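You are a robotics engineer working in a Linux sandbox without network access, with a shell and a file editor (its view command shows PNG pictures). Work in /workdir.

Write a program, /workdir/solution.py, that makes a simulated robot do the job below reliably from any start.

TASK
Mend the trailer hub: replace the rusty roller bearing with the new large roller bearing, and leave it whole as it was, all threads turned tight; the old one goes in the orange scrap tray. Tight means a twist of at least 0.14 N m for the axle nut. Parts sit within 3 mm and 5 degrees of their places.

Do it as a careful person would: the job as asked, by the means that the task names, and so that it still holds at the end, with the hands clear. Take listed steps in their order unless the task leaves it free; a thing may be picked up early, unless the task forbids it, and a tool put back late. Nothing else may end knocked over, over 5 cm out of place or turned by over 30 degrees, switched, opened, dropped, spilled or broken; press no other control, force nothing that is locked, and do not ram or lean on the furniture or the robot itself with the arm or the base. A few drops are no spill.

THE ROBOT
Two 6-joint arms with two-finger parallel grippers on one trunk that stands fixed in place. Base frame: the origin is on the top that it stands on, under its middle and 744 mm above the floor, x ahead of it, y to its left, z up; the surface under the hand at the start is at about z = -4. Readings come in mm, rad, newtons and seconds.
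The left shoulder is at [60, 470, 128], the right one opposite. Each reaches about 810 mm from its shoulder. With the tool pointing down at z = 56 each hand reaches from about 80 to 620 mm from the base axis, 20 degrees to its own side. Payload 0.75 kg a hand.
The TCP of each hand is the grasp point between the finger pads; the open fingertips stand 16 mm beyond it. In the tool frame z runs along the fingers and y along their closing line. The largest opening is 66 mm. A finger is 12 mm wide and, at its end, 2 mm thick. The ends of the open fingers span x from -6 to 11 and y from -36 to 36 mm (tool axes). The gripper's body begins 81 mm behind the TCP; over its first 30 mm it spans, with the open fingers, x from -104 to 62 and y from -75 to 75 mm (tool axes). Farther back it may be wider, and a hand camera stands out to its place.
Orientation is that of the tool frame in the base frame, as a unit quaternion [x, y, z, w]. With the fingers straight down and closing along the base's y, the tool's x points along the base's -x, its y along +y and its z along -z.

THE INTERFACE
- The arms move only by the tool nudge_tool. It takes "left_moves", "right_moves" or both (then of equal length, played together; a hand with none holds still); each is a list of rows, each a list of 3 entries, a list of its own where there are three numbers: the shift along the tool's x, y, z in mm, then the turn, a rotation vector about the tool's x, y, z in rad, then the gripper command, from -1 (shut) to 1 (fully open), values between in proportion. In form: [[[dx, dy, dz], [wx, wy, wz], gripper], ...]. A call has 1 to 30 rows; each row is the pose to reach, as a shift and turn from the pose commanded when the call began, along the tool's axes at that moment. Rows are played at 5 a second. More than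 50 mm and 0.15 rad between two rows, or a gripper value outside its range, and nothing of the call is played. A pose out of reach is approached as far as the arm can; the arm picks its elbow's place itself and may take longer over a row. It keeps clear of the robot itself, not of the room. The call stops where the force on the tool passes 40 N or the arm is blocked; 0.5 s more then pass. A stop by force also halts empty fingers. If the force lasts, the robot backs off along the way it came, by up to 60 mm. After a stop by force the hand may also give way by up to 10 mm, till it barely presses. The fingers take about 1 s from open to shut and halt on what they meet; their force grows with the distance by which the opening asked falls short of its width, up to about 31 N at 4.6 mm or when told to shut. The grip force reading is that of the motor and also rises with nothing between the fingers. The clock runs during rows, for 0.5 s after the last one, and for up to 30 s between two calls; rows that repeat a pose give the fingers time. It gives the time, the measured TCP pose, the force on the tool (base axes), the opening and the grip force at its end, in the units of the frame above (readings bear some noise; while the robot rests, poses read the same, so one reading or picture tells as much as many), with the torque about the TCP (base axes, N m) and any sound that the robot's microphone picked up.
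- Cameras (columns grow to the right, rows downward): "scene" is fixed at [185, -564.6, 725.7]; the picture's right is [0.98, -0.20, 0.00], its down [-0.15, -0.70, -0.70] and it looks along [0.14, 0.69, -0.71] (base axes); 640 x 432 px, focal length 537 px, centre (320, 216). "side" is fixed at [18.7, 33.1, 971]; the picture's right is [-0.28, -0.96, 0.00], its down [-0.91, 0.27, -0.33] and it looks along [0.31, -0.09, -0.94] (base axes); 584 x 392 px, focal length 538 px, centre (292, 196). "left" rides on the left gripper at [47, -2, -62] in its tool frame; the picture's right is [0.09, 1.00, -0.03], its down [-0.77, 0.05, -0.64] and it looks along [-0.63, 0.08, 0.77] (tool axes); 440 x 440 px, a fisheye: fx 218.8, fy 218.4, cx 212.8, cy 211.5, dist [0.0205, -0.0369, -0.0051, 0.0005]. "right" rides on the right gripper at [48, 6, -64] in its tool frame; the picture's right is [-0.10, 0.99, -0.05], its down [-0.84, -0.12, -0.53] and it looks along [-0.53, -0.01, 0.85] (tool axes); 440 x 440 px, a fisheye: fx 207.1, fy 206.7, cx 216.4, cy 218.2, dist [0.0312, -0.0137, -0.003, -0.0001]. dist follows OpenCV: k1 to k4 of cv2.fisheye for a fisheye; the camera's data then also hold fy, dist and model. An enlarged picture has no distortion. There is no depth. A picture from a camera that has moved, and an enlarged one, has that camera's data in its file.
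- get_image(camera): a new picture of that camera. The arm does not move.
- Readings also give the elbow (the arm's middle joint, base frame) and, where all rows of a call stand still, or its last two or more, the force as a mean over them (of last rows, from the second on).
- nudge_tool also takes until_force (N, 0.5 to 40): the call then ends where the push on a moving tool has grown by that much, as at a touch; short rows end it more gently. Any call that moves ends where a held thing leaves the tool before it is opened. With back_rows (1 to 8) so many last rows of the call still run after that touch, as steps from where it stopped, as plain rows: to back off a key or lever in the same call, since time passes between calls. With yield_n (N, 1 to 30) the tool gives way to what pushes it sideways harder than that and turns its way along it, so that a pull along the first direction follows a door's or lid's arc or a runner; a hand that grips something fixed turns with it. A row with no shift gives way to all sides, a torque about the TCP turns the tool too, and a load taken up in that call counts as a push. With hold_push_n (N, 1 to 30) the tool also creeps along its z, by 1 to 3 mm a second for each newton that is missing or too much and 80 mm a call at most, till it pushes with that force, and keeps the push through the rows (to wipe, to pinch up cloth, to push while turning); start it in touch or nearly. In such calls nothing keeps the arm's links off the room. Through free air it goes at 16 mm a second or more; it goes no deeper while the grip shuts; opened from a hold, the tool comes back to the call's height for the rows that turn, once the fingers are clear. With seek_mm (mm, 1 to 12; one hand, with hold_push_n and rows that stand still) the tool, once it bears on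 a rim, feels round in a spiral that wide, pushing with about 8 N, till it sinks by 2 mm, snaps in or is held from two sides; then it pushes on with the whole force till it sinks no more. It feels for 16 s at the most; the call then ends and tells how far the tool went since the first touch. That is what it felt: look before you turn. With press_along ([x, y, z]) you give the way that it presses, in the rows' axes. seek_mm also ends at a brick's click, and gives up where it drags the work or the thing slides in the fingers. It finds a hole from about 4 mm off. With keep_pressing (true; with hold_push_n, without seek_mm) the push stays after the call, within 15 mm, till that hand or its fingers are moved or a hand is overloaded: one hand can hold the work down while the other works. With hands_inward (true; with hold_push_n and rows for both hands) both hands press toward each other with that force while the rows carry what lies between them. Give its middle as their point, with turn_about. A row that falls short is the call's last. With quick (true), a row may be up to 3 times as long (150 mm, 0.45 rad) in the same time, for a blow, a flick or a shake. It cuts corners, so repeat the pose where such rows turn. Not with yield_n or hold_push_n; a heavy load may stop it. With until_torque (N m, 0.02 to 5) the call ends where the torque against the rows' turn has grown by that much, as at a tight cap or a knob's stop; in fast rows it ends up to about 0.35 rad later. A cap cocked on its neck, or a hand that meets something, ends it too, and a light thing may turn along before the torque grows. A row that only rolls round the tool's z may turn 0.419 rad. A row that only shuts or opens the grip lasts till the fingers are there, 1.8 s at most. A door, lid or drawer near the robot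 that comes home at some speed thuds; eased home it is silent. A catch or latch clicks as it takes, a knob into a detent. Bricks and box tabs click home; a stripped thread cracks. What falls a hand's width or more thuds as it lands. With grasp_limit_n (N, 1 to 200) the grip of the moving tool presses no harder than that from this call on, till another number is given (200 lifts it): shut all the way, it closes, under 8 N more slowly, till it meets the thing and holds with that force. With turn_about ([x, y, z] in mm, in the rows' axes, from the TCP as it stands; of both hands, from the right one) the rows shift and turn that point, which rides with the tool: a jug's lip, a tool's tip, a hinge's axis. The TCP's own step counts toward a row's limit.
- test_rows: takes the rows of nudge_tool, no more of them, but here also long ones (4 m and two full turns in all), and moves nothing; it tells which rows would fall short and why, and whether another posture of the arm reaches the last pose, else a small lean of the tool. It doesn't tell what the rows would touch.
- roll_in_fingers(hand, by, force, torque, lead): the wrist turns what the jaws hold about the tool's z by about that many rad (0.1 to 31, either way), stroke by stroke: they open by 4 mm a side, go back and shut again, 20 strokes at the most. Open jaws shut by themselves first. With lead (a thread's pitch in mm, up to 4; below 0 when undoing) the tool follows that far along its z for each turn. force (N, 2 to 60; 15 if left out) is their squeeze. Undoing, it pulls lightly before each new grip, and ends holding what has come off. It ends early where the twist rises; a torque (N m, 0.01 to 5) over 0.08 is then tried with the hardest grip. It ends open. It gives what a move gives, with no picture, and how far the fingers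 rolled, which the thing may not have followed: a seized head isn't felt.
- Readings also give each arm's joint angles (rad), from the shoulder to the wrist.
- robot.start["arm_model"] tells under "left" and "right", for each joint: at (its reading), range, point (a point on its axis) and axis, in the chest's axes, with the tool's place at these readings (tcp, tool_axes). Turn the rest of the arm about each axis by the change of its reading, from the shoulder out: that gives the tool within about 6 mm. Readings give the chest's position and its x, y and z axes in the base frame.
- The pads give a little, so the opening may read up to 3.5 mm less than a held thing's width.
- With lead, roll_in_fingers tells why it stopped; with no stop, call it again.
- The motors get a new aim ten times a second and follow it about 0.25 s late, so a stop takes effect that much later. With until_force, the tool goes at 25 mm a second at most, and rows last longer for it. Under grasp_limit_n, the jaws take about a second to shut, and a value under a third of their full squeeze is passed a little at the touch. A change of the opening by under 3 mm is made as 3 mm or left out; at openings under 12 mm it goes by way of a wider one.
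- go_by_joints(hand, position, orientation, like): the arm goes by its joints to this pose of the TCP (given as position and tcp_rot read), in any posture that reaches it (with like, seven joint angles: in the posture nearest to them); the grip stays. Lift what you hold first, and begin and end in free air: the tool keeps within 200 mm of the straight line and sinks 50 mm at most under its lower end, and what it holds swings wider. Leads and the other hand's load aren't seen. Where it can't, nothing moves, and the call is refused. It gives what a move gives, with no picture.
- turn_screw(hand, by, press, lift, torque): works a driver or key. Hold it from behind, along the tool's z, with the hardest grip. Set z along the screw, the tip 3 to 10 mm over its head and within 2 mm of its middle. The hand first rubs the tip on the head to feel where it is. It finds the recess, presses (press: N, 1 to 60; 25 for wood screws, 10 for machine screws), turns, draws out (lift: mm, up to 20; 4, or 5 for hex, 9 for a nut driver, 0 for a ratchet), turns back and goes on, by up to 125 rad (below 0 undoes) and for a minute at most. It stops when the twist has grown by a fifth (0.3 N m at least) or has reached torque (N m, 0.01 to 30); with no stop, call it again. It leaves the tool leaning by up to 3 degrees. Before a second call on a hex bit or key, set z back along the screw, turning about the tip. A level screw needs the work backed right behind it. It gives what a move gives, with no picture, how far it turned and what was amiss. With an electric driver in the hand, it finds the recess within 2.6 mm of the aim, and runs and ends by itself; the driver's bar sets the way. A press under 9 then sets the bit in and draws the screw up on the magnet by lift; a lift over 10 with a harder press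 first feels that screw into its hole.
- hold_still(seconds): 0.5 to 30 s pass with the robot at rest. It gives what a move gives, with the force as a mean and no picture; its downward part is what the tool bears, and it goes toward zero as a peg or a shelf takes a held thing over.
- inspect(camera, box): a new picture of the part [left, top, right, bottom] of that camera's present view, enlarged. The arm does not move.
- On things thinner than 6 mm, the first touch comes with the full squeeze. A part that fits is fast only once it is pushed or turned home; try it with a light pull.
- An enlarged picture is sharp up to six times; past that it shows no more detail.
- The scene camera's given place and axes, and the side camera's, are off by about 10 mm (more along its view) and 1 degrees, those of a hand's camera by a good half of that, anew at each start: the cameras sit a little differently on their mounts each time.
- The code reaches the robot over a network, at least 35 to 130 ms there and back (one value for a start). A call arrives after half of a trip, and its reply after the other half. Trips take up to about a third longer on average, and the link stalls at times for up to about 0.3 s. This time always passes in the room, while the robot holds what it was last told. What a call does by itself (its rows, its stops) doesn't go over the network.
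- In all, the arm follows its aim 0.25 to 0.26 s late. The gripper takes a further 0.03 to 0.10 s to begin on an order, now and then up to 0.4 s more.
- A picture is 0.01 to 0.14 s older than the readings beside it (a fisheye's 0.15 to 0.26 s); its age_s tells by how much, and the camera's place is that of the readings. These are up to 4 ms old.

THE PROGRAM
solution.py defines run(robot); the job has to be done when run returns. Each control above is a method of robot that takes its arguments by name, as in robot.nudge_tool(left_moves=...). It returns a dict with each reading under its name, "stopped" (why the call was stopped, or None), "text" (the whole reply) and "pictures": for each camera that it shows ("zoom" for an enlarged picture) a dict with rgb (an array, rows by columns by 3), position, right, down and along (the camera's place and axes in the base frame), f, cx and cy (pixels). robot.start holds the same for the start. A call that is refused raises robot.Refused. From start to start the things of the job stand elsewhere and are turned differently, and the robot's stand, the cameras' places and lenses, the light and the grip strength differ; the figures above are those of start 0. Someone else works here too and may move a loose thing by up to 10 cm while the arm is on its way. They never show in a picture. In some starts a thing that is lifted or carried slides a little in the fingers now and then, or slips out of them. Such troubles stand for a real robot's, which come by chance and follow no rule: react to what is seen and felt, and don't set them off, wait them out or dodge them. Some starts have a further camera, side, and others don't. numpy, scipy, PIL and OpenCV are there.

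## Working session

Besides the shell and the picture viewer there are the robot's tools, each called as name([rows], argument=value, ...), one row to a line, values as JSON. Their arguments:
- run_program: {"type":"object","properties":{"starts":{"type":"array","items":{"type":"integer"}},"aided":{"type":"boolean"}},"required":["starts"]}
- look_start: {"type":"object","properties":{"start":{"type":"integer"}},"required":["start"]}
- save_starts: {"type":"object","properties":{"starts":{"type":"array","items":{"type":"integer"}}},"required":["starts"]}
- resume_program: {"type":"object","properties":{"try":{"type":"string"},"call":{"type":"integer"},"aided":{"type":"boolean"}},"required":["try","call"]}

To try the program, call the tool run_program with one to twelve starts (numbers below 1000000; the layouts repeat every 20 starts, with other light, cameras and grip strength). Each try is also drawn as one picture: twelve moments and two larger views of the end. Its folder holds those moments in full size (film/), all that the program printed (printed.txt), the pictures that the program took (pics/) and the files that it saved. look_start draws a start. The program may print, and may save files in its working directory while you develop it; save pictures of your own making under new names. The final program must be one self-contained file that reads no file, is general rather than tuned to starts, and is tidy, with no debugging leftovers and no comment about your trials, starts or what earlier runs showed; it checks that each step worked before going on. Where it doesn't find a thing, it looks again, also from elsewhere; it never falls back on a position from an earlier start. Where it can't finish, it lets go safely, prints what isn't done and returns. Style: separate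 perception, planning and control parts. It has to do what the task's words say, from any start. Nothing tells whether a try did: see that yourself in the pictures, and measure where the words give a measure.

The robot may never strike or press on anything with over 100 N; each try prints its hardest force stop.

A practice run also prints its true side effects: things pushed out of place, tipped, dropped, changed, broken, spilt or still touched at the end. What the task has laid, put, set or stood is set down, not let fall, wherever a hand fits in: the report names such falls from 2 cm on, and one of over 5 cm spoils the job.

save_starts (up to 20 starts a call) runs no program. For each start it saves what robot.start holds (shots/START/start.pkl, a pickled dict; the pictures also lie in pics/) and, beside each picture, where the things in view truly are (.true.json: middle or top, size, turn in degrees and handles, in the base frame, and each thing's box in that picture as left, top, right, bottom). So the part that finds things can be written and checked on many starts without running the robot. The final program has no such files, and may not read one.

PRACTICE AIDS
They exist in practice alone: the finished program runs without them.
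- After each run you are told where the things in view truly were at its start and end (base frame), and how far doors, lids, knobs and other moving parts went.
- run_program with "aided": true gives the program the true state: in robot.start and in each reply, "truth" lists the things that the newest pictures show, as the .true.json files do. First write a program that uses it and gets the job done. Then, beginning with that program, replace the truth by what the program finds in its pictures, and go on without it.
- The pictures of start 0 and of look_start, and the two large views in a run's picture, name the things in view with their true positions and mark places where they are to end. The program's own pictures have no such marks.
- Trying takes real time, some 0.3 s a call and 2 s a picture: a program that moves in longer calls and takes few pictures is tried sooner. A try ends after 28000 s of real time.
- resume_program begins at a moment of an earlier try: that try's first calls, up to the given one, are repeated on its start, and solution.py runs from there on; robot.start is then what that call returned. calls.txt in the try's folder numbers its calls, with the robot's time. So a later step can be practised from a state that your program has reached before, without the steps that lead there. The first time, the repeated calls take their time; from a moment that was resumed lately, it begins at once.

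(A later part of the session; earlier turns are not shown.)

```bash
cd /workdir && cat src/70_job.py src/35_parts.py
```

```text
# =============================================================================
# The job
# =============================================================================

STACK = (NEW, HUB, SMALL, WASHER, NUT, CAP)


def find_hub(rig, survey):
    """Find the hub by its red cap and measure it from close by. Gives the nearer arm and the bodies."""
    level = CAP.seat + 12
    for cap in peaks(paint_on_level(survey, "red", level, 40), level, 3):
        arm, other = sorted(rig.arms.values(), key=lambda one: level_distance(one.chain.shoulder, cap))
        rig.glide({other: rest_pose(other)})
        bodies = assembled_hub(cap - (level + 4) * UP, 1.0, 0.0)
        for reach, yaws in ((20, (-0.9, 0.9)), (5, (1.5, 0.5, -0.5, -1.5))):
            spindle, views = bodies[0], []
            for yaw in yaws:
                rig.glide({arm: vantage(arm, spindle.pose.p, 155 + reach, yaw, 40)})
                views.append(rig.look(arm, np.vstack([body.hull(reach + 5) for body in bodies[1:]])))
            bodies = measure_hub(views, spindle, reach)
            if bodies is None:
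                break
        else:
            return arm, bodies
    raise Failure("the hub is not to be seen")


class Job:
    """Decides from what lies where which step comes next, and has the hands do it."""

    def __init__(self, robot):
        self.rig = Rig(robot)
        calibration = calibrate(self.rig)
        survey = [shot.view for shot in calibration.shots]
        arm, bodies = find_hub(self.rig, survey)
        self.bench = Bench(*bodies, survey, calibration.room_points())
        self.bench.worker = arm
        self.fitter = Fitter(self.rig, arm, self.bench)
        self.helper = Hand(self.rig, next(one for one in self.rig.arms.values() if one is not arm), self.bench)
        self.fitted = set()

    def use(self, hand):
        """Get the other hand out of the way."""
        (self.helper if hand is self.fitter else self.fitter).rest()
        return hand

    def nearest_hand(self, point):
        return min((self.fitter, self.helper), key=lambda hand: level_distance(hand.arm.chain.shoulder, point))

    def hand_for(self, point):
        """The fitter if it reaches the point easily, else the nearer hand."""
        arm = self.fitter.arm
        easy = arm.reaches(tool_at(point + 60 * UP, arm.bearing_to(point)))
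        return self.fitter if easy else self.nearest_hand(point)

    def next_step(self):
        bench = self.bench
        if bench.lost:
            return self.find, min(bench.lost, key=lambda part: part.seat)
        in_the_way = [part for part in bench.bodies
                      if bench.on_spindle(part) and part not in self.fitted and part not in bench.riders]
        if in_the_way:
            return self.take_off, max(in_the_way, key=lambda part: bench.bodies[part].heights()[1])
        if not bench.in_tray(RUSTY):
            return self.scrap, RUSTY
        return next(((self.put_on, part) for part in STACK if part not in self.fitted), None)

    def find(self, part):
        body = self.bench.bodies[part]
        hand = self.use(self.hand_for(body.middle))
        hand.open(FULL_OPENING)
        body = body.at(Pose(body.pose.at_height(self.bench.table).p, turn(body.pose.heading * UP)))
        views = []
        for yaw in (-0.6, 0.6):
            hand.travel(vantage(hand.arm, body.pose.p, 155, yaw, 60))
            views.append(self.rig.look(hand.arm))
        for trial in best_trials(views, [body], lattice([130, 130, 0], 4.0), 2.0, [], 3):
            close = hand.views_around(trial.hull(20), (-0.6, 0.6))
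            sighting = locate(close, [trial], lattice([10, 10, 5], 2.5), 2.5, [3, 3, 2, 2, 2, 15])
            if sighting.sure:
                break
        hand.accept(part, sighting)

    def park(self, hand, to_pass_on=False):
        foot = plan_parking(self.bench, hand.part, list(self.rig.arms.values()), to_pass_on)
        hand.set_down(foot)

    def fetch(self, hand, part):
        """Have the hand lift the part; where it cannot reach, the other hand passes it on."""
        if self.hand_for(self.bench.bodies[part].pose.p) is not hand and not plan_grip(hand.arm, self.bench, part, 0.0):
            giver = self.use(self.helper if hand is self.fitter else self.fitter)
            giver.take(part)
            giver.lift()
            self.park(giver, to_pass_on=True)
        self.use(hand).take(part)
        hand.lift()

    def take_off(self, part):
        hand = self.use(self.fitter)
        if part is RUSTY:
            return self.scrap(part)
        if part is CAP:
            hand.pull_cap()
        elif part is NUT:
            hand.undo_nut()
        else:
            hand.take(part)
        hand.lift()
        self.park(hand)

    def look_at_tray(self):
        bench = self.bench
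        for height, yaw in ((150, 0.0), (150, 0.8), (190, -0.8), (190, 0.0)):
            hand = self.use(self.hand_for(bench.tray.pose.p))
            hand.open(FULL_OPENING)
            hand.travel(vantage(hand.arm, bench.tray.pose.p, height, yaw, 0))
            tray = find_tray(self.rig.look(hand.arm), bench.table)
            if tray is not None:
                bench.tray = tray
                print('   tray', tray.pose.p, tray.size, np.degrees(tray.pose.heading))  #DBG
                return
        raise Failure("the scrap tray is not to be seen")

    def scrap(self, part):
        self.look_at_tray()
        tray = self.bench.tray
        hand = self.hand_for(tray.pose.p)
        self.fetch(hand, part)
        hand.set_down(tray.pose.p)

    def put_on(self, part):
        hand = self.fitter
        self.fetch(hand, part)
        if part is NUT:
            hand.start_nut()
            hand.tighten_nut()
        elif part is CAP:
            if not hand.press_cap():
                raise Failure("the cap does not hold")
        else:
            hand.slide_on()
        if abs(hand.examine(part)) > 2.0:
            raise Failure(f"the {part.name} is not on its seat")
        self.fitted.update(self.bench.load(part))


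# =============================================================================
# Perception: the parts of the hub, and what lies where on the bench
# =============================================================================


@dataclass(eq=False)
class Part:
    """A part at its usual size; the size of this start is measured."""
    name: str
    shape: Shape
    seat: float    # the height of its foot over the table when it is in its place
    grip: float    # the height over its foot to which the fingertips go down
    width: float   # what the fingers read when they hold it
    weight: float


def large_bearing_shape(paint):
    return Shape(paint, [(9.8, 0, "o"), (16.5, 0, "*"), (21.7, 0, "o*"), (21.7, 1.7, "o"), (19.8, 14.3, "*"),
                         (19.8, 16, "o*"), (15.4, 16, "o"), (9.8, 16, "o")])


CAP = Part("dust cap", Shape("red", [(0, 0, ""), (22.5, 0, "o*"), (24.6, 0, "o|*"), (24.6, 28.5, "o*"),
                                     (21.3, 33, "o*"), (0, 33, "")]), 98.5, 11.0, 47.3, 0.3)
NUT = Part("axle nut", NutShape("brass", [(8, 0, "o*"), (12.95, 0, "*"), (12.95, 11.4, "*"), (8, 11.4, "o")]),
           112.0, 2.5, 22.0, 0.2)
WASHER = Part("washer", Shape(None, [(8.4, 0, "o"), (19.3, 0.3, "o"), (19.3, 4.5, "o"), (8.4, 4.8, "o")]),
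              107.2, 1.2, 37.5, 0.3)
SMALL = Part("small bearing", Shape("brass", [(9.8, 0, "o"), (12.5, 0, "*"), (16, 0, "o"), (17.8, 15.5, "*"),
                                              (17.8, 17.3, "o*"), (14, 17.3, "o"), (9.8, 17.3, "o")]),
             89.9, 9.5, 34.5, 0.5)
HUB = Part("hub", HubShape(None, [(21, 0, "o"), (25.5, 0, "o"), (25.5, 7.5, ""), (52.4, 7.5, "o"),
                                  (52.4, 15.5, "o"), (25.5, 15.5, ""), (25.5, 53.8, "o"), (19.5, 53.8, "")]),
           42.5, 28.0, 50.5, 5.0)
RUSTY = Part("rusty bearing", large_bearing_shape("rust"), 38.6, 7.0, 41.7, 0.8)
NEW = Part("new bearing", large_bearing_shape("brass"), 38.6, 7.0, 41.7, 0.8)

SPINDLE = Shape(None, [(0, 0, ""), (75, 0, ""), (75, 10, ""), (26, 12, ""), (26, 20, ""), (15, 25, ""),
                       (15, 38.6, ""), (9.3, 38.6, ""), (9.3, 102.7, ""), (7.4, 106, ""), (7.4, 120.8, ""),
                       (4.8, 122.7, ""), (4.8, 128.3, ""), (0, 128.3, "")])
PITCH = 1.93         # of the axle's thread
THREAD_LENGTH = 11.0  # how far the nut runs on it
TRAY_FLOOR, TRAY_RIM = 4.0, 28.0
TRUNK = np.vstack([ring(60 if z < 60 else 35, z) for z in range(0, 300, 15)])  # the robot's own post

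CELL = 2.5
CELLS = np.stack(np.meshgrid(np.arange(60, 560, CELL), np.arange(-480, 480, CELL), [0.0], indexing="ij"), -1)[:, :, 0]


def seen_cells(view, z):
    """Which cells of the level at height z the view shows well, and their pixels."""
    points = CELLS + z * UP
    steep = unit(points - view.pose.p)[..., 2] < -0.35
    return view.shows(points, 6) & steep & ~behind_fingers(view, points, 6.0), view.project(points)


def paint_on_level(views, paint, z, size):
    """For each cell of a level: the share of the views that show the paint around it."""
    votes, count = np.zeros((2,) + CELLS.shape[:2])
    for view in views:
        seen, pixels = seen_cells(view, z)
        votes += seen * sample(paint_map(view, paint), pixels)
        count += seen
    return cv2.blur(votes / (count + 2), (int(size / CELL) | 1,) * 2)


def peaks(values, z, count):
    """The places of the highest values that lie apart."""
    values = values.copy()
    for _ in range(count):
        place = CELLS.reshape(-1, 3)[values.argmax()] + z * UP
        values[level_distance(CELLS, place) < 60] = -np.inf
        yield place


def busy_cells(view, table):
    """Which cells of the table the view shows, and which of them have edges in them."""
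    seen, pixels = seen_cells(view, table)
    contrast = np.linalg.norm(np.dstack(slopes(view, 1.2)), axis=-1)
    return seen, seen & (sample(contrast, pixels) > 22)


def assembled_hub(foot, scale, heading, cap_rise=0.0, hub_shift=(0.0, 0.0)):
    return [Body(SPINDLE, Pose(foot), scale),
            Body(CAP.shape, Pose(foot + UP * (CAP.seat * scale + cap_rise)), scale),
            Body(HUB.shape, Pose(foot + np.r_[hub_shift, HUB.seat * scale], turn(heading * UP)), scale)]


def measure_hub(views, spindle, reach):
    """Fit the assembled hub near an estimate. Gives the spindle, the cap and the hub, or None."""
    _, cap, _ = assembled_hub(spindle.pose.p, spindle.scale, 0.0)
    found = locate(views, [cap], lattice([reach] * 3, 2.5), 2.5, [3, 3, 3, 0.01, 0.01, 0.01])
    if found.paint < 0.5:
        return None
    top = found.body.place(UP * CAP.shape.height)
    trials = [assembled_hub(top - UP * (CAP.seat + CAP.shape.height) * scale, scale, heading)[2]
              for scale in np.arange(0.92, 1.09, 0.02) for heading in np.arange(0, HUB.shape.PERIOD, 0.1)]
    hub = best_trials(views, trials, np.zeros((1, 3)), 1.2, [found.body])[0]
    foot, heading = hub.pose.p - UP * HUB.seat * hub.scale, hub.pose.heading
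    bodies, support = fit_bodies(
        views, lambda x: assembled_hub(foot + x[:3], hub.scale + x[3] / 100, heading + x[4] / 50, x[5], x[6:]),
        [3, 3, 5, 3, 5, 0.4, 0.7, 0.7])
    DEV['fits'].append(([getattr(v,'k',0) for v in views], bodies, support)); print('hub', bodies[0].pose.p, round(bodies[0].scale, 3), round(support, 2))  #DBG
    return bodies if support > 0.35 else None


@dataclass
class Tray:
    pose: Pose  # the middle of its floor; y runs along its longer side
    size: np.ndarray

    @property
    def skin(self):
        round_about = ring(1, 0, np.linspace(0, 2 * np.pi, 96))
        wall = round_about / np.abs(round_about).max(1, keepdims=True) * np.r_[self.size / 2 - 1.5, 0]
        return self.pose.apply(np.vstack([wall + UP * z for z in (5, 15, TRAY_RIM - TRAY_FLOOR)]))


def find_tray(view, table):
    """The orange tray, if the view shows the whole of it."""
    seen, pixels = seen_cells(view, table + TRAY_RIM)
    orange = (seen & (sample(paint_map(view, "orange"), pixels) > 0.4)).astype(np.uint8)
    orange = cv2.morphologyEx(orange, cv2.MORPH_CLOSE, np.ones((5, 5), np.uint8))
    for outline in cv2.findContours(orange, cv2.RETR_EXTERNAL, cv2.CHAIN_APPROX_NONE)[0]:
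        points = CELLS[outline[:, 0, 1], outline[:, 0, 0], :2].astype(np.float32)
        middle, size, degrees = cv2.minAreaRect(points)
        heading = np.radians(degrees + 90 * (size[0] > size[1]))
        size = np.sort(size)
        if 80 < size[0] < 120 and 100 < size[1] < 145 and cv2.contourArea(points) > 0.7 * size.prod():
            return Tray(Pose([*middle, table + TRAY_FLOOR], turn(heading * UP)), size)
    return None


class Bench:
    """What is known of the things on the bench."""

    def __init__(self, spindle, cap, hub, survey, room_points):
        self.spindle, self.scale, self.table = spindle, spindle.scale, spindle.pose.p[2]
        self.hub_heading = hub.pose.heading
        self.bodies = {part: self.seated(part) for part in (RUSTY, NUT)}
        self.riders = [SMALL, WASHER]  # what lies in and on the hub
        self.lost = set()              # parts that are not known to be where they were last seen
        self.put(CAP, cap)
        self.put(HUB, hub)
        self.busy = self._busy_in_most(survey)
        self.clutter = self._other_things(room_points)
        place = next(peaks(paint_on_level(survey, "orange", self.table + 15, 80), self.table + TRAY_FLOOR, 1))
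        self.tray = Tray(Pose(place), np.array([140.0, 140.0]))
        brass = paint_on_level(survey, "brass", self.table + 14, 40) * paint_on_level(survey, "mat", self.table, 90)
        self.put(NEW, self.seated(NEW).at(Pose(next(peaks(brass, self.table, 1)))))
        self.lost.add(NEW)
        for place, radius in ((spindle.pose.p, 85), (self.tray.pose.p, 85), (self.bodies[NEW].pose.p, 35)):
            self.clutter = self.clutter[level_distance(self.clutter, place) > radius]

    def _busy_in_most(self, views):
        seen, busy = np.sum([busy_cells(view, self.table) for view in views], axis=0)
        return (busy > 0.4 * seen) | (seen < 2)

    def _other_things(self, points):
        points = points[(points[:, 2] > self.table + 10) & (points[:, 2] < 280)
                        & (level_distance(points, self.spindle.pose.p) < 550)]
        points = np.unique(np.round(points / 4), axis=0) * 4
        return points[KDTree(points).query_ball_point(points, 25, return_length=True) > 4]

    @property
    def spindle_top(self):
        return self.spindle.heights()[1]

    def seated(self, part, rise=0.0):
        """The part in its place on the spindle, or so far above it."""
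        foot = self.spindle.place(UP * part.seat) + rise * UP
        return Body(part.shape, Pose(foot, turn(self.hub_heading * UP)), self.scale)

    def rise(self, part):
        return self.bodies[part].middle[2] - self.seated(part).middle[2]

    def on_spindle(self, part):
        return level_distance(self.bodies[part].middle, self.spindle.pose.p) < 15

    def in_tray(self, part):
        place = self.tray.pose.inverse().apply(self.bodies[part].middle)
        return bool(np.all(np.abs(place) < np.r_[self.tray.size / 2 - 10, TRAY_RIM]))

    def put(self, part, body):
        self.bodies[part] = body
        self.lost.discard(part)
        for rider in self.load(part)[1:]:
            self.bodies[rider] = Body(rider.shape, Pose(body.place(UP * (rider.seat - HUB.seat)), body.pose.R), self.scale)

    def load(self, part):
        """The part and what rides on it."""
        return [part, *self.riders] if part is HUB else [part]

    def others(self, part):
        """The bodies that may hide some of the part."""
        near = [body for other, body in self.bodies.items() if other is not part and other not in self.lost]
        return [body for body in [self.spindle, *near] if level_distance(body.middle, self.bodies[part].middle) < 120]

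    def obstacles(self, part):
        """Points on everything but the part and what rides on it."""
        skins = [body.skin for other, body in self.bodies.items() if other not in self.load(part)]
        return np.vstack([TRUNK, self.spindle.skin, self.tray.skin, self.clutter, *skins])

    def note_free_room(self, view, place, radius):
        seen, busy = busy_cells(view, self.table)
        seen &= level_distance(CELLS, place) < radius
        self.busy[seen] = busy[seen]
```

```bash
cd /workdir && cat src/60_skills.py
```

```text
# =============================================================================
# Control: what a hand does with the parts
# =============================================================================


class Hand:
    """Looks at, takes, carries and sets down parts with one arm."""

    def __init__(self, rig, arm, bench):
        self.rig, self.arm, self.bench = rig, arm, bench
        self.part = None   # what it holds
        self.grasp = None  # that part's pose in the tool's frame
        self.width = 0.0   # what the fingers read when they took it

    # ----- moving -----

    def move(self, goal, pace=30.0, free=True, **stops):
        """Go straight to a pose. Tells whether one of the given stops ended the move."""
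        stopped = self.rig.glide({self.arm: goal}, pace, free, **stops)
        self.check_hold(stopped)
        if stopped and not stops:
            raise Failure(f"the {self.arm.hand} hand was stopped: {stopped}")
        return bool(stopped)

    def bear(self, force):
        """Pull (or, below zero, press) with this force. Gives how far the hand rose."""
        before = self.arm.pose.p[2]
        self.check_hold(self.rig.bear(self.arm, force))
        return self.arm.pose.p[2] - before

    def check_hold(self, stopped):
        """Keep track of the held part, and notice when it has left the fingers."""
        part = self.part
        if part is None:
            return
        if stopped:
            self.rig.call("hold_still", seconds=1.0)
        self.bench.put(part, self.bench.bodies[part].at(self.arm.pose @ self.grasp))
        if self.arm.opening < self.width - 8:
            self.part, self.arm.load = None, 0.0
            self.bench.lost.add(part)
            raise Failure(f"the {part.name} slipped out of the fingers")

    def travel(self, goal):
        for pose in plan_way(self.arm, self.bench, self.part, goal):
            self.move(pose, 20.0 if self.part else 30.0)
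            if not self.arm.aim_known:
                self.rig.restate_aim(self.arm)
                self.move(pose)

    def rest(self):
        if level_distance(self.arm.pose.p, rest_pose(self.arm).p) > 30:
            self.travel(rest_pose(self.arm))

    # ----- looking -----

    def glance(self, part, reach):
        """Check from where the hand is that the part lies about where it should."""
        self.confirm(part, [self.rig.look(self.arm, self.bench.bodies[part].hull(reach + 6))], reach)

    def confirm(self, part, views, reach):
        """Find a standing part in the views: along the spindle if it is on that, else around its place."""
        bench = self.bench
        body = bench.bodies[part]
        if bench.on_spindle(part):
            foot = bench.spindle.pose.at_height(body.pose.p[2]).p
            shifts, doubt = lattice([1, 1, max(reach, 8)], 2.0), [0.7, 0.7, 2, 1.5, 1.5, 15]
        else:
            foot, shifts, doubt = body.pose.p, lattice([reach, reach, 0], 2.0), [2, 2, 1, 1, 1, 15]
        body = body.at(Pose(foot, turn(body.pose.heading * UP)))
        self.accept(part, locate(views, [body], shifts, 2.0, doubt, bench.others(part)))

    def views_around(self, points, yaws=(-1.0, 0.0, 1.0)):
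        """Enlarged pictures of the points from several sides."""
        middle = points.mean(0)
        views = []
        self.open(FULL_OPENING)
        for yaw in sorted(yaws, key=lambda yaw: -yaw * self.arm.yaw(self.arm.pose)):
            self.travel(clear_vantage(self.arm, self.bench, middle, yaw))
            views.append(self.rig.look(self.arm, points))
        return views

    def examine(self, part):
        """Measure from several sides how high over its seat a part sits on the spindle."""
        self.confirm(part, self.views_around(self.bench.bodies[part].hull(18)), 14)
        return self.bench.rise(part)

    def accept(self, part, sighting):
        if not sighting.sure:
            self.bench.lost.add(part)
            raise Failure(f"the {part.name} is not where it was")
        self.bench.put(part, sighting.body)

    def check_grasp(self):
        """See how the held part sits in the fingers."""
        body = self.bench.bodies[self.part]
        view = self.rig.look(self.arm, body.hull(10))
        axes, pivot = view.tool.R, view.tool.apply(PAD - [0, 0, 6])
        trials = [body.turned(axes[:, 1] * angle, pivot) for angle in (0, -0.12, 0.12, -0.25, 0.25)]
        riders = [self.bench.bodies[rider] for rider in self.bench.load(self.part)[1:]]
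        sighting = locate([view], trials, lattice([6, 0, 6], 2.0) @ axes.T, 2.0, [2, 0.7, 1.5, 1, 3, 2], riders, axes)
        print('     grasp change', (view.tool.inverse() @ sighting.body.pose).p - self.grasp.p, np.degrees(axes.T @ turn_of(sighting.body.pose.R @ body.pose.R.T)))  #DBG
        if sighting.sure:
            self.grasp = view.tool.inverse() @ sighting.body.pose
        self.check_hold(None)

    # ----- taking and setting down -----

    def open(self, opening):
        self.part, self.arm.load = None, 0.0
        if abs(self.arm.asked_opening - opening) > 1:
            self.rig.set_fingers(self.arm, opening)

    def shut_on(self, part, **options):
        self.rig.set_fingers(self.arm, 0.0, **options)
        if abs(self.arm.opening - part.width * self.bench.scale) > 4:
            self.bench.lost.add(part)
            raise Failure(f"the fingers missed the {part.name}")
        grasp = self.arm.pose.inverse() @ self.bench.bodies[part].pose
        self.part, self.width = part, self.arm.opening
        self.grasp = grasp.shifted([0, -grasp.apply(UP * part.grip)[1], 0])

    def take(self, part):
        """Grip a part, looking twice on the way down."""
        grip = plan_grip(self.arm, self.bench, part)
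        if grip is None:
            raise Failure(f"the {self.arm.hand} hand cannot get at the {part.name}")
        self.open(FULL_OPENING)
        for gap, reach in ((40, 16), (10, 6)):
            top = max(self.bench.bodies[own].heights()[1] for own in self.bench.load(part))
            self.travel(grip.shifted(UP * (top + gap - grip.apply(PAD)[2])))
            before = self.bench.bodies[part].pose
            self.glance(part, reach)
            after = self.bench.bodies[part].pose
            spin = wrapped(after.heading - before.heading, part.shape.PERIOD) if part.shape.PERIOD else 0.0
            grip = grip.turned(spin * UP, before.p).shifted(after.p - before.p)
        self.open(opening_for(part, self.bench.scale))
        self.move(grip, 6.0)
        self.rig.trim(self.arm, grip.apply(PAD))
        self.shut_on(part)

    def lift(self):
        """Lift the held part; from the spindle, till it is clear of the spindle's top."""
        foot = self.bench.bodies[self.part].pose.p + 25 * UP
        if self.bench.on_spindle(self.part):
            foot = self.bench.spindle.pose.at_height(self.bench.spindle_top + LIFT_MARGIN).p
        self.arm.load = self.part.weight
        self.move(holding_upright(self.grasp, foot, self.arm.pose.heading), 6.0)

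    def let_go(self):
        part = self.part
        self.arm.load = 0.0
        self.bear(0.0)
        self.open(opening_for(part, self.bench.scale))
        top = max(self.bench.bodies[own].heights()[1] for own in self.bench.load(part))
        self.move(self.arm.pose.at_height(top + FINGERTIP + 15), 10.0)
        self.open(FULL_OPENING)

    def set_down(self, foot):
        """Stand the held part on its foot, and see that it stays there."""
        part = self.part
        heading = plan_release(self.arm, self.bench, part, self.grasp, foot)
        self.travel(holding_upright(self.grasp, foot + 18 * UP, heading))
        self.check_grasp()
        self.move(holding_upright(self.grasp, foot + 5 * UP, heading), 6.0)
        for sink in (1.0, 3.0, 5.0):
            self.move(holding_upright(self.grasp, foot - sink * UP, heading), 3.0, free=False)
            if self.bench.bodies[part].heights()[0] < foot[2] + 1.0:
                break
        self.let_go()
        self.bench.put(part, self.bench.bodies[part].at(Pose(foot, turn(self.bench.bodies[part].pose.heading * UP))))
        self.glance(part, 8)


class Fitter(Hand):
    """A hand that also takes parts off the spindle and puts them on."""

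    TIGHT = 0.33  # the twist that the nut is given

    # ----- the parts that slide on -----

    def on_axis(self, z, yaw=None):
        """The pose that holds the part on the spindle's axis with its foot at this height."""
        if yaw is None:
            return holding_on_spindle(self.arm, self.bench, self.part, self.grasp, z)
        foot = self.bench.spindle.pose.at_height(z).p
        return holding_upright(self.grasp, foot, self.arm.bearing_to(foot) + yaw)

    def centre(self, z, yaw=None, pace=6.0):
        """Bring the held part onto the axis with its foot at this height."""
        self.move(self.on_axis(z, yaw), pace, free=False)
        up = UP * self.part.shape.height * self.bench.scale / 2
        self.rig.trim(self.arm, self.bench.spindle.pose.at_height(z).p + up, self.grasp.apply(up), height=3.0)
        self.check_hold(None)

    def bring_over(self, yaw=None):
        z = self.bench.spindle_top + LIFT_MARGIN
        self.travel(self.on_axis(z, yaw))
        self.check_grasp()
        self.centre(z - 5, yaw)

    def slide_on(self):
        """Lower the held part along the spindle onto its seat."""
        part, bench = self.part, self.bench
        seat = bench.seated(part).pose.p[2]
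        self.bring_over()
        for rise in (62, 40, 22, 8):
            if seat + rise < bench.spindle_top:
                self.centre(seat + rise)
        self.move(self.on_axis(seat - 2), 3.0, free=False)
        self.arm.load = 0.0
        self.bear(-6.0)
        self.let_go()

    # ----- the nut -----

    def upright_at(self, z, yaw):
        """The upright tool with its fingertips round the axis at this height."""
        point = self.bench.spindle.pose.at_height(z).p
        return tool_at(point, self.arm.bearing_to(point) + yaw)

    def stroke(self, yaw, z, most_torque):
        """Turn the held part to this yaw. Gives the angle turned and whether the torque ended it."""
        before = self.arm.yaw(self.arm.pose)
        stopped = self.move(self.upright_at(z, yaw), free=False, until_torque=most_torque)
        return self.arm.yaw(self.arm.pose) - before, stopped

    def grip_nut(self, way):
        """Grip the nut by its flats, with the wrist wound back for a stroke this way."""
        bench = self.bench

        def grip(gap):
            body = bench.bodies[NUT]
            start = -way * (STROKE - 0.4)
            yaw = start + wrapped(body.pose.heading - self.arm.bearing_to(body.middle) - start, NUT.shape.PERIOD)
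            return self.upright_at(body.place(UP * NUT.grip)[2] + gap, yaw)

        self.open(opening_for(NUT, bench.scale) + 8)
        if not self.arm.aim_known or level_distance(self.arm.pose.apply(PAD), bench.spindle.pose.p) > 5:
            self.travel(grip(25.0))
        self.move(grip(1.0), 6.0)
        self.glance(NUT, 4)
        self.move(grip(0.0), 3.0)
        self.rig.trim(self.arm, grip(0.0).apply(PAD), within=0.8, height=1.2)
        self.shut_on(NUT)

    def turn_nut(self, way, most_torque):
        """One stroke on the nut; counter-clockwise (1) undoes it. Tells whether the torque ended it."""
        self.grip_nut(way)
        body, lead = self.bench.bodies[NUT], PITCH * self.bench.scale / (2 * np.pi)
        rise = lead * (way * STROKE - self.arm.yaw(self.arm.pose))
        angle, stopped = self.stroke(way * STROKE, body.place(UP * NUT.grip)[2] + rise, most_torque)
        self.bench.put(NUT, body.turned(angle * UP).shifted(angle * lead * UP))
        self.grasp = self.arm.pose.inverse() @ self.bench.bodies[NUT].pose
        return stopped

    def undo_nut(self):
        """Unscrew the nut; ends with the nut in the fingers."""
        self.examine(NUT)
        for _ in range(16):
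            near_the_end = self.bench.rise(NUT) > (THREAD_LENGTH - 3) * self.bench.scale
            self.turn_nut(1, 0.25 if near_the_end else 0.8)
            if near_the_end:
                if self.comes_off(15.0):
                    return
                self.bear(0.0)
        raise Failure("the nut does not come off")

    def comes_off(self, force):
        """Pull at the held part for as long as it follows. Tells whether it came."""
        free = self.arm.pose.p[2] + 4
        while self.bear(force) > 0.6:
            if self.arm.pose.p[2] > free:
                return True
        return False

    def start_nut(self):
        """Set the held nut on the thread and turn it till the thread has it."""
        start = self.bench.seated(NUT, THREAD_LENGTH * self.bench.scale).pose.p[2]
        self.bring_over(STROKE)
        self.move(self.on_axis(start - 2, STROKE), 3.0, free=False)
        self.stroke(-STROKE, self.arm.pose.apply(PAD)[2] - 2.5, 0.2)
        self.let_go()

    def tighten_nut(self):
        """Run the nut down to the washer and give it its twist."""
        self.examine(NUT)
        for _ in range(14):
            if self.turn_nut(-1, 0.2) and self.twist():
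                self.let_go()
                return
        raise Failure("the nut does not come tight")

    def twist(self):
        """Twist the gripped nut clockwise by the wrist's spring. Tells whether it withstood that."""
        arm = self.arm
        for _ in range(6):
            before, aim = arm.q[5], arm.aim.copy()
            aim[5] = before - SIDE[arm.hand] * self.TIGHT / STIFFNESS[5]
            self.check_hold(self.rig.play({arm: [aim, aim]}))
            if abs(arm.q[5] - before) < 0.006 and abs(arm.torque[2]) > 0.7 * self.TIGHT:
                return True
        return False

    # ----- the cap -----

    def draw_steadily(self):
        """Pull till the held cap is heard to let go, then keep drawing it. Tells whether the hand rose."""
        self.rig.sounds.clear()
        for force in (10.0, 16.0, 22.0, 28.0):
            if not self.rig.sounds and self.comes_off(force):
                return True
        for _ in range(15):
            if self.comes_off(17.0):
                return True
            self.rig.call("hold_still", seconds=10.0)
        return False

    def pull_cap(self):
        """Pull the cap off; where it holds fast, work it loose by turning. Ends holding it."""
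        for attempt in range(6):
            self.take(CAP)
            if attempt:
                self.stroke(STROKE, self.arm.pose.apply(PAD)[2] + 2, 0.5)
            rise = self.bench.rise(CAP)
            if self.draw_steadily():
                self.glance(CAP, 12)
                self.grasp = self.arm.pose.inverse() @ self.bench.bodies[CAP].pose
                if self.bench.rise(CAP) > rise + 3 and self.comes_off(17.0):
                    return
            self.let_go()
        raise Failure("the cap does not come off")

    def press_cap(self):
        """Push the held cap home and try it with a light pull. Tells whether it is fast."""
        seat = self.bench.seated(CAP).pose.p[2]
        self.bring_over()
        self.centre(seat + 20)
        self.centre(seat + 7)
        self.move(self.on_axis(seat - 1), 3.0, free=False)
        for force in (10.0, 18.0, 25.0, 30.0):
            self.bear(-force)
        self.bear(0.0)
        fast = not self.comes_off(3.0)
        self.let_go()
        return fast
```

```bash
cd /workdir && cat src/45_planning.py src/50_control.py
```

```text
# =============================================================================
# Planning: grips, ways and places
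# =============================================================================

HAND_BOXES = [((-108, -78, -200), (66, 78, -74)),  # the gripper's body
              ((28, -24, -80), (70, 28, -52))]     # its camera
STROKE = 2.62      # a stroke of the wrist runs from this yaw to the opposite one
LIFT_MARGIN = 12.0  # how high above the spindle's top a part is moved sideways


def clearance(tool, opening, points):
    """How near the hand comes to the points; below zero it hits them."""
    own = tool.inverse().apply(points)
    gaps = [np.maximum(low - own, own - high) for low, high in HAND_BOXES]
    gaps += [own @ normals.T - reaches for normals, reaches in finger_wedges(opening)]
    return min(gap.max(1).min() for gap in gaps)


def clearance_under(body, points):
    """How near a carried body comes to the points."""
    return np.maximum(level_distance(points, body.middle) - body.radius, body.heights()[0] - points[:, 2]).min()


def opening_for(part, scale):
    return min(part.width * scale + 18, FULL_OPENING)


def vantage(arm, point, height, yaw=0.0, back=0.0):
    """A pose that shows the point, with the fingertips so high over it and so far short of it."""
    heading = arm.bearing_to(point) + yaw
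    return arm.within_reach(tool_at(point + ring(-back, height, [heading])[0], heading))


def rest_pose(arm):
    return tool_at(np.array([250, 370 * SIDE[arm.hand], 235]), -0.4 * SIDE[arm.hand])


def holding_upright(grasp, foot, heading):
    """The tool's pose that holds a part upright on this foot. `grasp` is its pose in the tool."""
    tool = Pose(foot) @ grasp.inverse()
    return tool.turned(UP * (heading - tool.heading), foot)


def holding_on_spindle(arm, bench, part, grasp, z):
    """The tool's pose that holds a part on the spindle's axis; the hub gets its old turn back."""
    foot = bench.spindle.pose.at_height(z).p
    heading = arm.bearing_to(foot)
    if part is HUB:
        exact = bench.hub_heading + grasp.inverse().heading
        heading = exact if abs(wrapped(exact - heading)) < 1.9 else heading + wrapped(exact - heading, np.pi / 2)
    return holding_upright(grasp, foot, heading)


def grip_headings(part, body, bearing):
    """The tool's headings at which the fingers meet the nut's flats, or pass between the studs."""
    period = part.shape.PERIOD
    if not period:
        return bearing + np.arange(-2.4, 2.5, 0.2)
    phases = [0.0] if part is NUT else period / 2 + np.array([-0.25, 0.0, 0.25])
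    yaws = wrapped(body.pose.heading - bearing + np.add.outer(np.arange(0, 6.2, period), phases)).ravel()
    return bearing + yaws[np.abs(yaws) < STROKE + 0.1]


def plan_grip(arm, bench, part, most_lean=0.8):
    """The best pose for gripping the part where it is, or None.

    The tool leans where the arm could not otherwise lift the part over the spindle.
    """
    body, obstacles = bench.bodies[part], bench.obstacles(part)
    point = body.place(UP * part.grip)
    bearing = arm.bearing_to(point)
    options = []
    for heading, lean in itertools.product(grip_headings(part, body, bearing), np.arange(0, most_lean + 0.01, 0.08)):
        tool = tool_at(point, heading, lean)
        room = 15.0 if bench.on_spindle(part) else clearance(tool, opening_for(part, bench.scale), obstacles)
        if room > 0:
            options.append((abs(heading - bearing) + 8 * lean + 0.4 * max(15 - room, 0), tool))
    for _, tool in sorted(options, key=lambda option: option[0]):
        poses = [tool, tool.shifted(10 * UP)]
        if part not in (CAP, NUT) and arm is bench.worker:
            top = bench.spindle_top + LIFT_MARGIN
            poses.append(holding_on_spindle(arm, bench, part, tool.inverse() @ body.pose, top))
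        if all(arm.reaches(pose) for pose in poses):
            return tool
    return None


def plan_way(arm, bench, part, goal):
    """The corners of a way to the goal that runs just high enough to clear everything."""
    start, obstacles = arm.pose, bench.obstacles(part)
    opening = max(arm.opening, arm.asked_opening)

    def room(tool):
        if part is None:
            return clearance(tool, opening, obstacles)
        body = bench.bodies[part]
        return min(clearance(tool, opening, obstacles),
                   clearance_under(body.at(tool @ start.inverse() @ body.pose), obstacles) + 6)

    for z in np.arange(bench.table + 40, 250, 6):
        ends = [pose.at_height(max(pose.p[2], z)) for pose in (start, goal)]
        if all(room(tool) > 15 for tool in arm.poses_between(*ends, np.linspace(0, 1, 21))):
            break
    return [end for end, pose in zip(ends, (start, goal)) if z > pose.p[2] + 2] + [goal]


def best_place(bench, radius, arms, taken):
    """The place on the table, in reach of the arms, that best has room for a thing and the fingers."""
    spindle = bench.spindle.pose.p
    busy = cv2.blur(bench.busy.astype(float), (int(2 * (radius + 10) / CELL) | 1,) * 2)
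    room = KDTree(taken[:, :2]).query(CELLS[..., :2], distance_upper_bound=200)[0] - radius
    cost = level_distance(CELLS, spindle) / 100 + 6 * busy + (np.maximum(55 - room, 0) / 20) ** 2
    beyond = [CELLS[..., 0] - spindle[0] - 20, np.abs(CELLS[..., 1]) + radius - 340,
              70 + radius - CELLS[..., 0], 160 - level_distance(CELLS, np.zeros(3))]
    beyond += [np.abs(level_distance(CELLS, arm.chain.shoulder) - 395) - 155 for arm in arms]
    cost += np.maximum(beyond, 0).sum(0) / 15
    return next(peaks(-cost, bench.table, 1))


def plan_parking(bench, part, arms, to_pass_on):
    """Where to set a part aside. Room is kept for the hub, and for passing parts between the arms."""
    taken = bench.obstacles(part)
    if part is HUB or bench.on_spindle(HUB):
        place = best_place(bench, bench.bodies[HUB].radius, [bench.worker], taken)
        if part is HUB and not to_pass_on:
            return place
        taken = np.vstack([taken] + [place + ring(radius, 0) for radius in (10, 30, 54)])
    place = best_place(bench, bench.bodies[part if to_pass_on else NEW].radius, arms, taken)
    if to_pass_on:
        return place
    return best_place(bench, bench.bodies[part].radius, [bench.worker], np.vstack([taken, place + ring(22, 0)]))


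def plan_release(arm, bench, part, grasp, foot):
    """The tool's heading for setting a held part down: clear of other things, and with little turning."""
    obstacles, opening = bench.obstacles(part), opening_for(part, bench.scale)
    bearing = arm.bearing_to(foot)
    easy = wrapped(arm.pose.heading - bearing) if part is HUB else 0.0

    def cost(yaw):
        tool = holding_upright(grasp, foot, bearing + yaw)
        return (abs(yaw - easy) + 0.4 * max(15 - clearance(tool, opening, obstacles), 0)
                + 10 * (not arm.reaches(tool.shifted(20 * UP))))

    return bearing + min([easy, *np.arange(-2.4, 2.5, 0.3)], key=cost)


def clear_vantage(arm, bench, point, yaw):
    """The lowest pose clear of everything from which the hand's camera shows the point aslant."""
    obstacles = bench.obstacles(None)
    for height in np.arange(25, 200, 10):
        pose = vantage(arm, point, height, yaw, 25 + height / 5)
        if clearance(pose.shifted(-15 * UP), 0.0, obstacles) > 5 and clearance(pose, FULL_OPENING, obstacles) > 15:
            break
    return pose


# =============================================================================
# Control: the arms
# =============================================================================


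STIFFNESS = np.array([43, 350, 250, 78, 37, 10.4])  # of the joints, in N m per rad


class Arm:
    """What is known of one arm: its readings, its errors and what it was last told."""

    def __init__(self, hand, start):
        self.hand = hand
        self.chain = Chain(start["arm_model"][hand], np.array(start["chest position"]))
        self.given_mount = self.chain.tool.inverse() @ View(start["pictures"][hand]).pose
        self.offsets, self.mount, self.shift = np.zeros(6), self.given_mount, np.zeros(3)
        self.gains = np.ones(3)
        self.learnt_leads = np.zeros((2, 6))
        self.load = 0.0
        self.aim_known = False
        self.read(start)
        self.asked_opening = self.opening
        self.aim = self.q.copy()

    def read(self, reply):
        name = self.hand + "_"
        q = np.array(reply[name + "joint angles"])[self.chain.joints]
        tool, jacobian = self.chain.forward(q)
        axes = Rotation.from_quat(reply[name + "tcp_rot"]).as_matrix()
        miss = np.r_[reply[name + "position"] - tool.p, turn_of(axes @ tool.R.T)]
        trust = np.repeat([0.004, 0.8], 3)
        self.q = q + np.linalg.lstsq(np.vstack([trust[:, None] * jacobian, np.eye(6)]),
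                                     np.r_[trust * miss, np.zeros(6)], rcond=None)[0]
        self.opening = reply[name + "gripper_width"]
        self.force = np.array(reply[name + "wrist_force"])
        self.torque = np.array(reply[name + "torque"])

    def pose_at(self, q):
        return self.chain.forward(q + self.offsets)[0].shifted(self.shift)

    @property
    def pose(self):
        """Where the tool truly is."""
        return self.pose_at(self.q)

    def joints_for(self, pose, near=None, elbow=0.29):
        """The readings at which the tool truly has this pose; None if it is out of reach."""
        q = self.chain.solve(pose.shifted(-self.shift), (self.q if near is None else near) + self.offsets)
        if q is None:
            return None
        q -= self.offsets
        low, high = self.chain.limits.T
        return q if q[2] > elbow and np.all((q > low + 0.03) & (q < high - 0.03)) else None

    def bearing_to(self, point):
        x, y = (np.asarray(point)[:2] - self.chain.shoulder[:2])
        return np.arctan2(y, x)

    def yaw(self, pose):
        """How far a tool pose is turned from facing away from the shoulder."""
        return wrapped(pose.heading - self.bearing_to(pose.p))

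    def reaches(self, pose, elbow=0.42):
        """Whether the arm can take this pose without being stretched out."""
        side = SIDE[self.hand]
        usual = np.array([-side * self.bearing_to(pose.p), 0.4, 1.3, 0.0, 1.4, side * self.yaw(pose)])
        return abs(self.yaw(pose)) < 2.75 and self.joints_for(pose, usual, elbow) is not None

    def within_reach(self, pose):
        """The pose, with the wrist drawn toward the shoulder as far as is needed to reach it."""
        across = np.cross(unit((pose.p - self.chain.shoulder) * [1, 1, 0]), UP)
        for lean in np.arange(0, 0.9, 0.03):
            leaning = pose.turned(across * lean, pose.apply(PAD))
            if self.reaches(leaning, 0.36):
                return leaning
        raise Failure(f"the {self.hand} hand cannot reach {np.round(pose.p)}")

    def lift_per_newton(self, q):
        """The change of the joints' aims that makes the tool bear upward with one newton."""
        return self.chain.forward(q + self.offsets)[1][2] / 1000 / STIFFNESS

    def leads(self, q):
        """How far each joint's aim must lead it against friction and weight (back, forth)."""
        reach = np.linalg.norm((self.chain.forward(q)[0].p - self.chain.shoulder)[:2])
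        usual = [[-2.5, -0.085 * reach, -13, -2, -3, -2], [2.5, 4 - 0.02 * reach, 0, 2, 3, 2]]
        return np.array(usual) / 1000 + self.load * self.lift_per_newton(q) + self.learnt_leads

    def aims_along(self, path):
        """Joint aims that take the sticking joints along a path, and each joint's last way."""
        aims, aim, q, ways = [], self.aim.copy(), self.q.copy(), np.full(6, -1)
        for wanted in path:
            moving = np.abs(wanted - q) > 0.0007
            ways[moving] = (wanted > q)[moving]
            q[moving] = wanted[moving]
            aim = np.where(moving, wanted + self.leads(wanted)[ways, np.arange(6)], aim)
            aims.append(aim)
        return aims, ways

    def learn_leads(self, ways, before):
        change = self.aim - self.q - self.leads(self.q)
        for joint, way in enumerate(ways):
            if way >= 0 and abs(self.q[joint] - before[joint]) > 0.004:
                self.learnt_leads[way, joint] += 0.3 * change[way, joint]
                self.learnt_leads[1 - way, joint] += 0.15 * change[way, joint]

    def in_short_steps(self, aims):
        """The aims, with more put between those that lie too far apart for one row."""
        steps = [self.aim]
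        for aim in aims:
            move = self.chain.forward(steps[-1])[0].inverse() @ self.chain.forward(aim)[0]
            count = int(max(np.linalg.norm(move.p) / 45, np.linalg.norm(turn_of(move.R)) / 0.146)) + 1
            steps += list(np.linspace(steps[-1], aim, count + 1)[1:])
        return steps[1:]

    def rows(self, aims):
        origin = self.chain.forward(self.aim)[0].inverse()
        steps = [origin @ self.chain.forward(aim)[0] for aim in aims]
        grip = float(np.clip(2 * self.asked_opening / FULL_OPENING - 1, -1, 1))
        return [[step.p.tolist(), turn_of(step.R).tolist(), grip] for step in steps]

    def _turn_between(self, begin, goal):
        """The turn about the vertical, the way round that the wrist can go, and the tip that remains."""
        spin = self.yaw(goal) - self.yaw(begin) + self.bearing_to(goal.p) - self.bearing_to(begin.p)
        return spin * UP, turn_of(turn(-spin * UP) @ goal.R @ begin.R.T)

    def poses_between(self, begin, goal, parts):
        """Poses that take the fingertips straight from one pose to another."""
        spin, tip = self._turn_between(begin, goal)
        for part in parts:
            R = turn(part * spin) @ turn(part * tip) @ begin.R
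            yield Pose((1 - part) * begin.apply(PAD) + part * goal.apply(PAD) - R @ PAD, R)

    def straight_path(self, goal, pace, turning_pace):
        """Joint angles that take the fingertips straight to the goal, easing in and out."""
        begin = self.pose
        spin, tip = np.linalg.norm(self._turn_between(begin, goal), axis=1)
        length = max(np.linalg.norm(goal.apply(PAD) - begin.apply(PAD)) / pace, np.hypot(spin, 1.4 * tip) / turning_pace)
        steps = np.ones(int(np.ceil(length + 1e-6)))
        if length > 0.5:
            steps = np.r_[0.5, steps[1:], 0.5, 0.2]
        path = [self.q]
        for pose in self.poses_between(begin, goal, np.cumsum(steps) / steps.sum()):
            q = self.joints_for(pose, path[-1], min(0.2, self.q[2] - 0.02))
            path.append(self.joints_for(self.within_reach(pose), path[-1]) if q is None else q)
            if path[-1] is None:
                raise Failure(f"the {self.hand} hand finds no way to {np.round(goal.p)}")
        return path[1:]


class Rig:
    """Moves the arms and takes pictures, all in true (calibrated) poses."""

    def __init__(self, robot):
        self.robot = robot
        self.arms = {hand: Arm(hand, robot.start) for hand in HANDS}
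        self.lenses = {hand: View(robot.start["pictures"][hand]) for hand in HANDS}
        self.at_rest = True
        self.sounds = []

    def call(self, name, **arguments):
        reply = getattr(self.robot, name)(**arguments)
        if "left_position" in reply:
            for arm in self.arms.values():
                arm.read(reply)
        if reply.get("heard"):
            self.sounds.append(str(reply["heard"]))
        return reply

    def play(self, aims, **options):
        """Send joint aims ({arm: [aim, ...]}) as rows. Gives why it stopped, or None."""
        aims = {arm: arm.in_short_steps(own) for arm, own in aims.items()}
        count = max(map(len, aims.values()))
        for first in range(0, count, 30):
            rows = range(first, min(first + 30, count))
            chunk = {arm: [own[min(k, len(own) - 1)] for k in rows] for arm, own in aims.items()}
            moves = {arm.hand + "_moves": arm.rows(own) for arm, own in chunk.items()}
            stopped = self.call("nudge_tool", **moves, **options)["stopped"]
            self.at_rest = False
            for arm, own in chunk.items():
                arm.aim = arm.q.copy() if stopped else own[-1]
                arm.aim_known &= not stopped
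            if stopped:
                return stopped
        return None

    def glide(self, goals, pace=30.0, free=True, turning_pace=0.135, **options):
        """Move tools ({arm: pose}) straight. `free` tells that they touch nothing at the end."""
        plans = {arm: arm.aims_along(arm.straight_path(goal, pace, turning_pace)) for arm, goal in goals.items()}
        before = {arm: arm.q for arm in goals}
        stopped = self.play({arm: aims for arm, (aims, _) in plans.items()}, **options)
        if free and not stopped:
            for arm, (_, ways) in plans.items():
                arm.learn_leads(ways, before[arm])
        return stopped

    def trim(self, arm, place, point=PAD, within=0.6, height=1.0, tries=10):
        """Edge a point of the tool to a place by the three joints that take the finest steps."""
        for _ in range(tries):
            tool = arm.pose
            miss = place - tool.apply(point)
            if np.linalg.norm(miss[:2]) < within and abs(miss[2]) < height:
                return True
            jacobian = arm.chain.forward(arm.q + arm.offsets)[1]
            rates = jacobian[:3] + np.cross(jacobian[3:].T, tool.R @ point).T
            step = np.zeros(6)
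            if abs(miss[2]) < height:
                step[[0, 4]] = np.linalg.solve(rates[:2, [0, 4]], miss[:2])
            else:
                step[[0, 2, 4]] = np.linalg.solve(rates[:, [0, 2, 4]], miss)
            step *= np.abs(step) * np.linalg.norm(rates, axis=0) > within / 2
            step *= min(0.7, 0.03 / (np.abs(step).max() + 1e-9))
            leads = arm.leads(arm.q)
            taut = arm.q + leads.mean(0) + 0.25 * np.sign(step) * np.ptp(leads, axis=0)
            aim = np.where((taut - arm.aim) * step > 0, taut, arm.aim) + step
            if self.play({arm: [aim]}):
                break
        return False

    def restate_aim(self, arm):
        """Tell the arm in free air to stay, so that its aim is exactly known again."""
        aim = arm.q + (arm.leads(arm.q) - arm.learnt_leads).mean(0)
        pose = arm.chain.forward(aim)[0]
        self.call("go_by_joints", hand=arm.hand, position=pose.p.tolist(),
                  orientation=Rotation.from_matrix(pose.R).as_quat().tolist(),
                  like=np.insert(aim, 2, 0.0).tolist())
        arm.aim, arm.aim_known, self.at_rest = aim, True, False

    def bear(self, arm, force):
        """Pull the tool up (or, below zero, press it down) with about this force where it stands."""
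        aim = arm.q + arm.leads(arm.q).mean(0) + force * arm.lift_per_newton(arm.q)
        return self.play({arm: list(np.linspace(arm.aim, aim, 3)[1:])})

    def set_fingers(self, arm, opening, **options):
        arm.asked_opening = min(opening, FULL_OPENING)
        self.play({arm: [arm.aim] * 2}, **options)

    def look(self, arm, around=None):
        """A hand camera's picture with its true pose; an enlarged one if points to show are given."""
        if not self.at_rest:
            self.call("hold_still", seconds=0.6)
            self.at_rest = True
        box = None if around is None else self.lenses[arm.hand].box_around(around, arm.pose @ arm.mount)
        if box is None:
            view = View(self.call("get_image", camera=arm.hand)["pictures"][arm.hand])
        else:
            view = View(self.call("inspect", camera=arm.hand, box=box)["pictures"]["zoom"])
        correction = arm.pose @ arm.chain.forward(arm.q)[0].inverse()
        view.tool = correction @ view.pose @ arm.given_mount.inverse()
        view.pose, view.opening, view.gains = view.tool @ arm.mount, arm.opening, arm.gains
        return view


# Poses of the right hand for the calibration (the left takes them mirrored, one later):
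# x, distance from the middle, z, heading, lean and sway in degrees.
SURVEY = [(300, 110, 200, 0, 0, 0), (300, 260, 250, 60, 20, 0), (200, 110, 215, 0, 28, 0),
          (250, 250, 200, -55, 0, 0), (300, 120, 200, -25, -18, 0), (330, 260, 200, 100, 0, 0),
          (260, 110, 210, 30, 0, 18), (200, 250, 210, 10, 12, -20), (270, 120, 205, -50, 8, 12),
          (340, 260, 200, 45, -16, 0), (310, 120, 205, 55, 22, 0), (290, 250, 215, -10, 5, 22)]


def calibrate(rig):
    """Look at the room from many poses and work out where the hands truly are."""
    arms = list(rig.arms.values())
    calibration = Calibration({arm.hand: arm.given_mount for arm in arms})
    for arm in arms:
        rig.restate_aim(arm)
    for k in range(len(SURVEY)):
        goals = {}
        for arm in arms:
            side = SIDE[arm.hand]
            x, y, z, *angles = SURVEY[(k + (side > 0)) % len(SURVEY)]
            goals[arm] = Pose([x, side * y, z], tool_axes(*np.radians(angles) * [-side, 1, -side]))
        rig.glide(goals)
        for arm in arms:
            view = rig.look(arm)
            calibration.add(Shot(arm.hand, view, arm.chain, arm.chain.solve(view.tool, arm.q)))
    calibration.solve()
    for arm in arms:
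        arm.offsets, arm.mount, arm.shift = calibration.result(arm.hand)
        arm.gains = white_balance([shot.view for shot in calibration.shots if shot.hand == arm.hand])
    for shot in calibration.shots:
        arm = rig.arms[shot.hand]
        shot.view.tool = arm.pose_at(shot.q)
        shot.view.pose, shot.view.gains = shot.view.tool @ arm.mount, arm.gains
    return calibration
```

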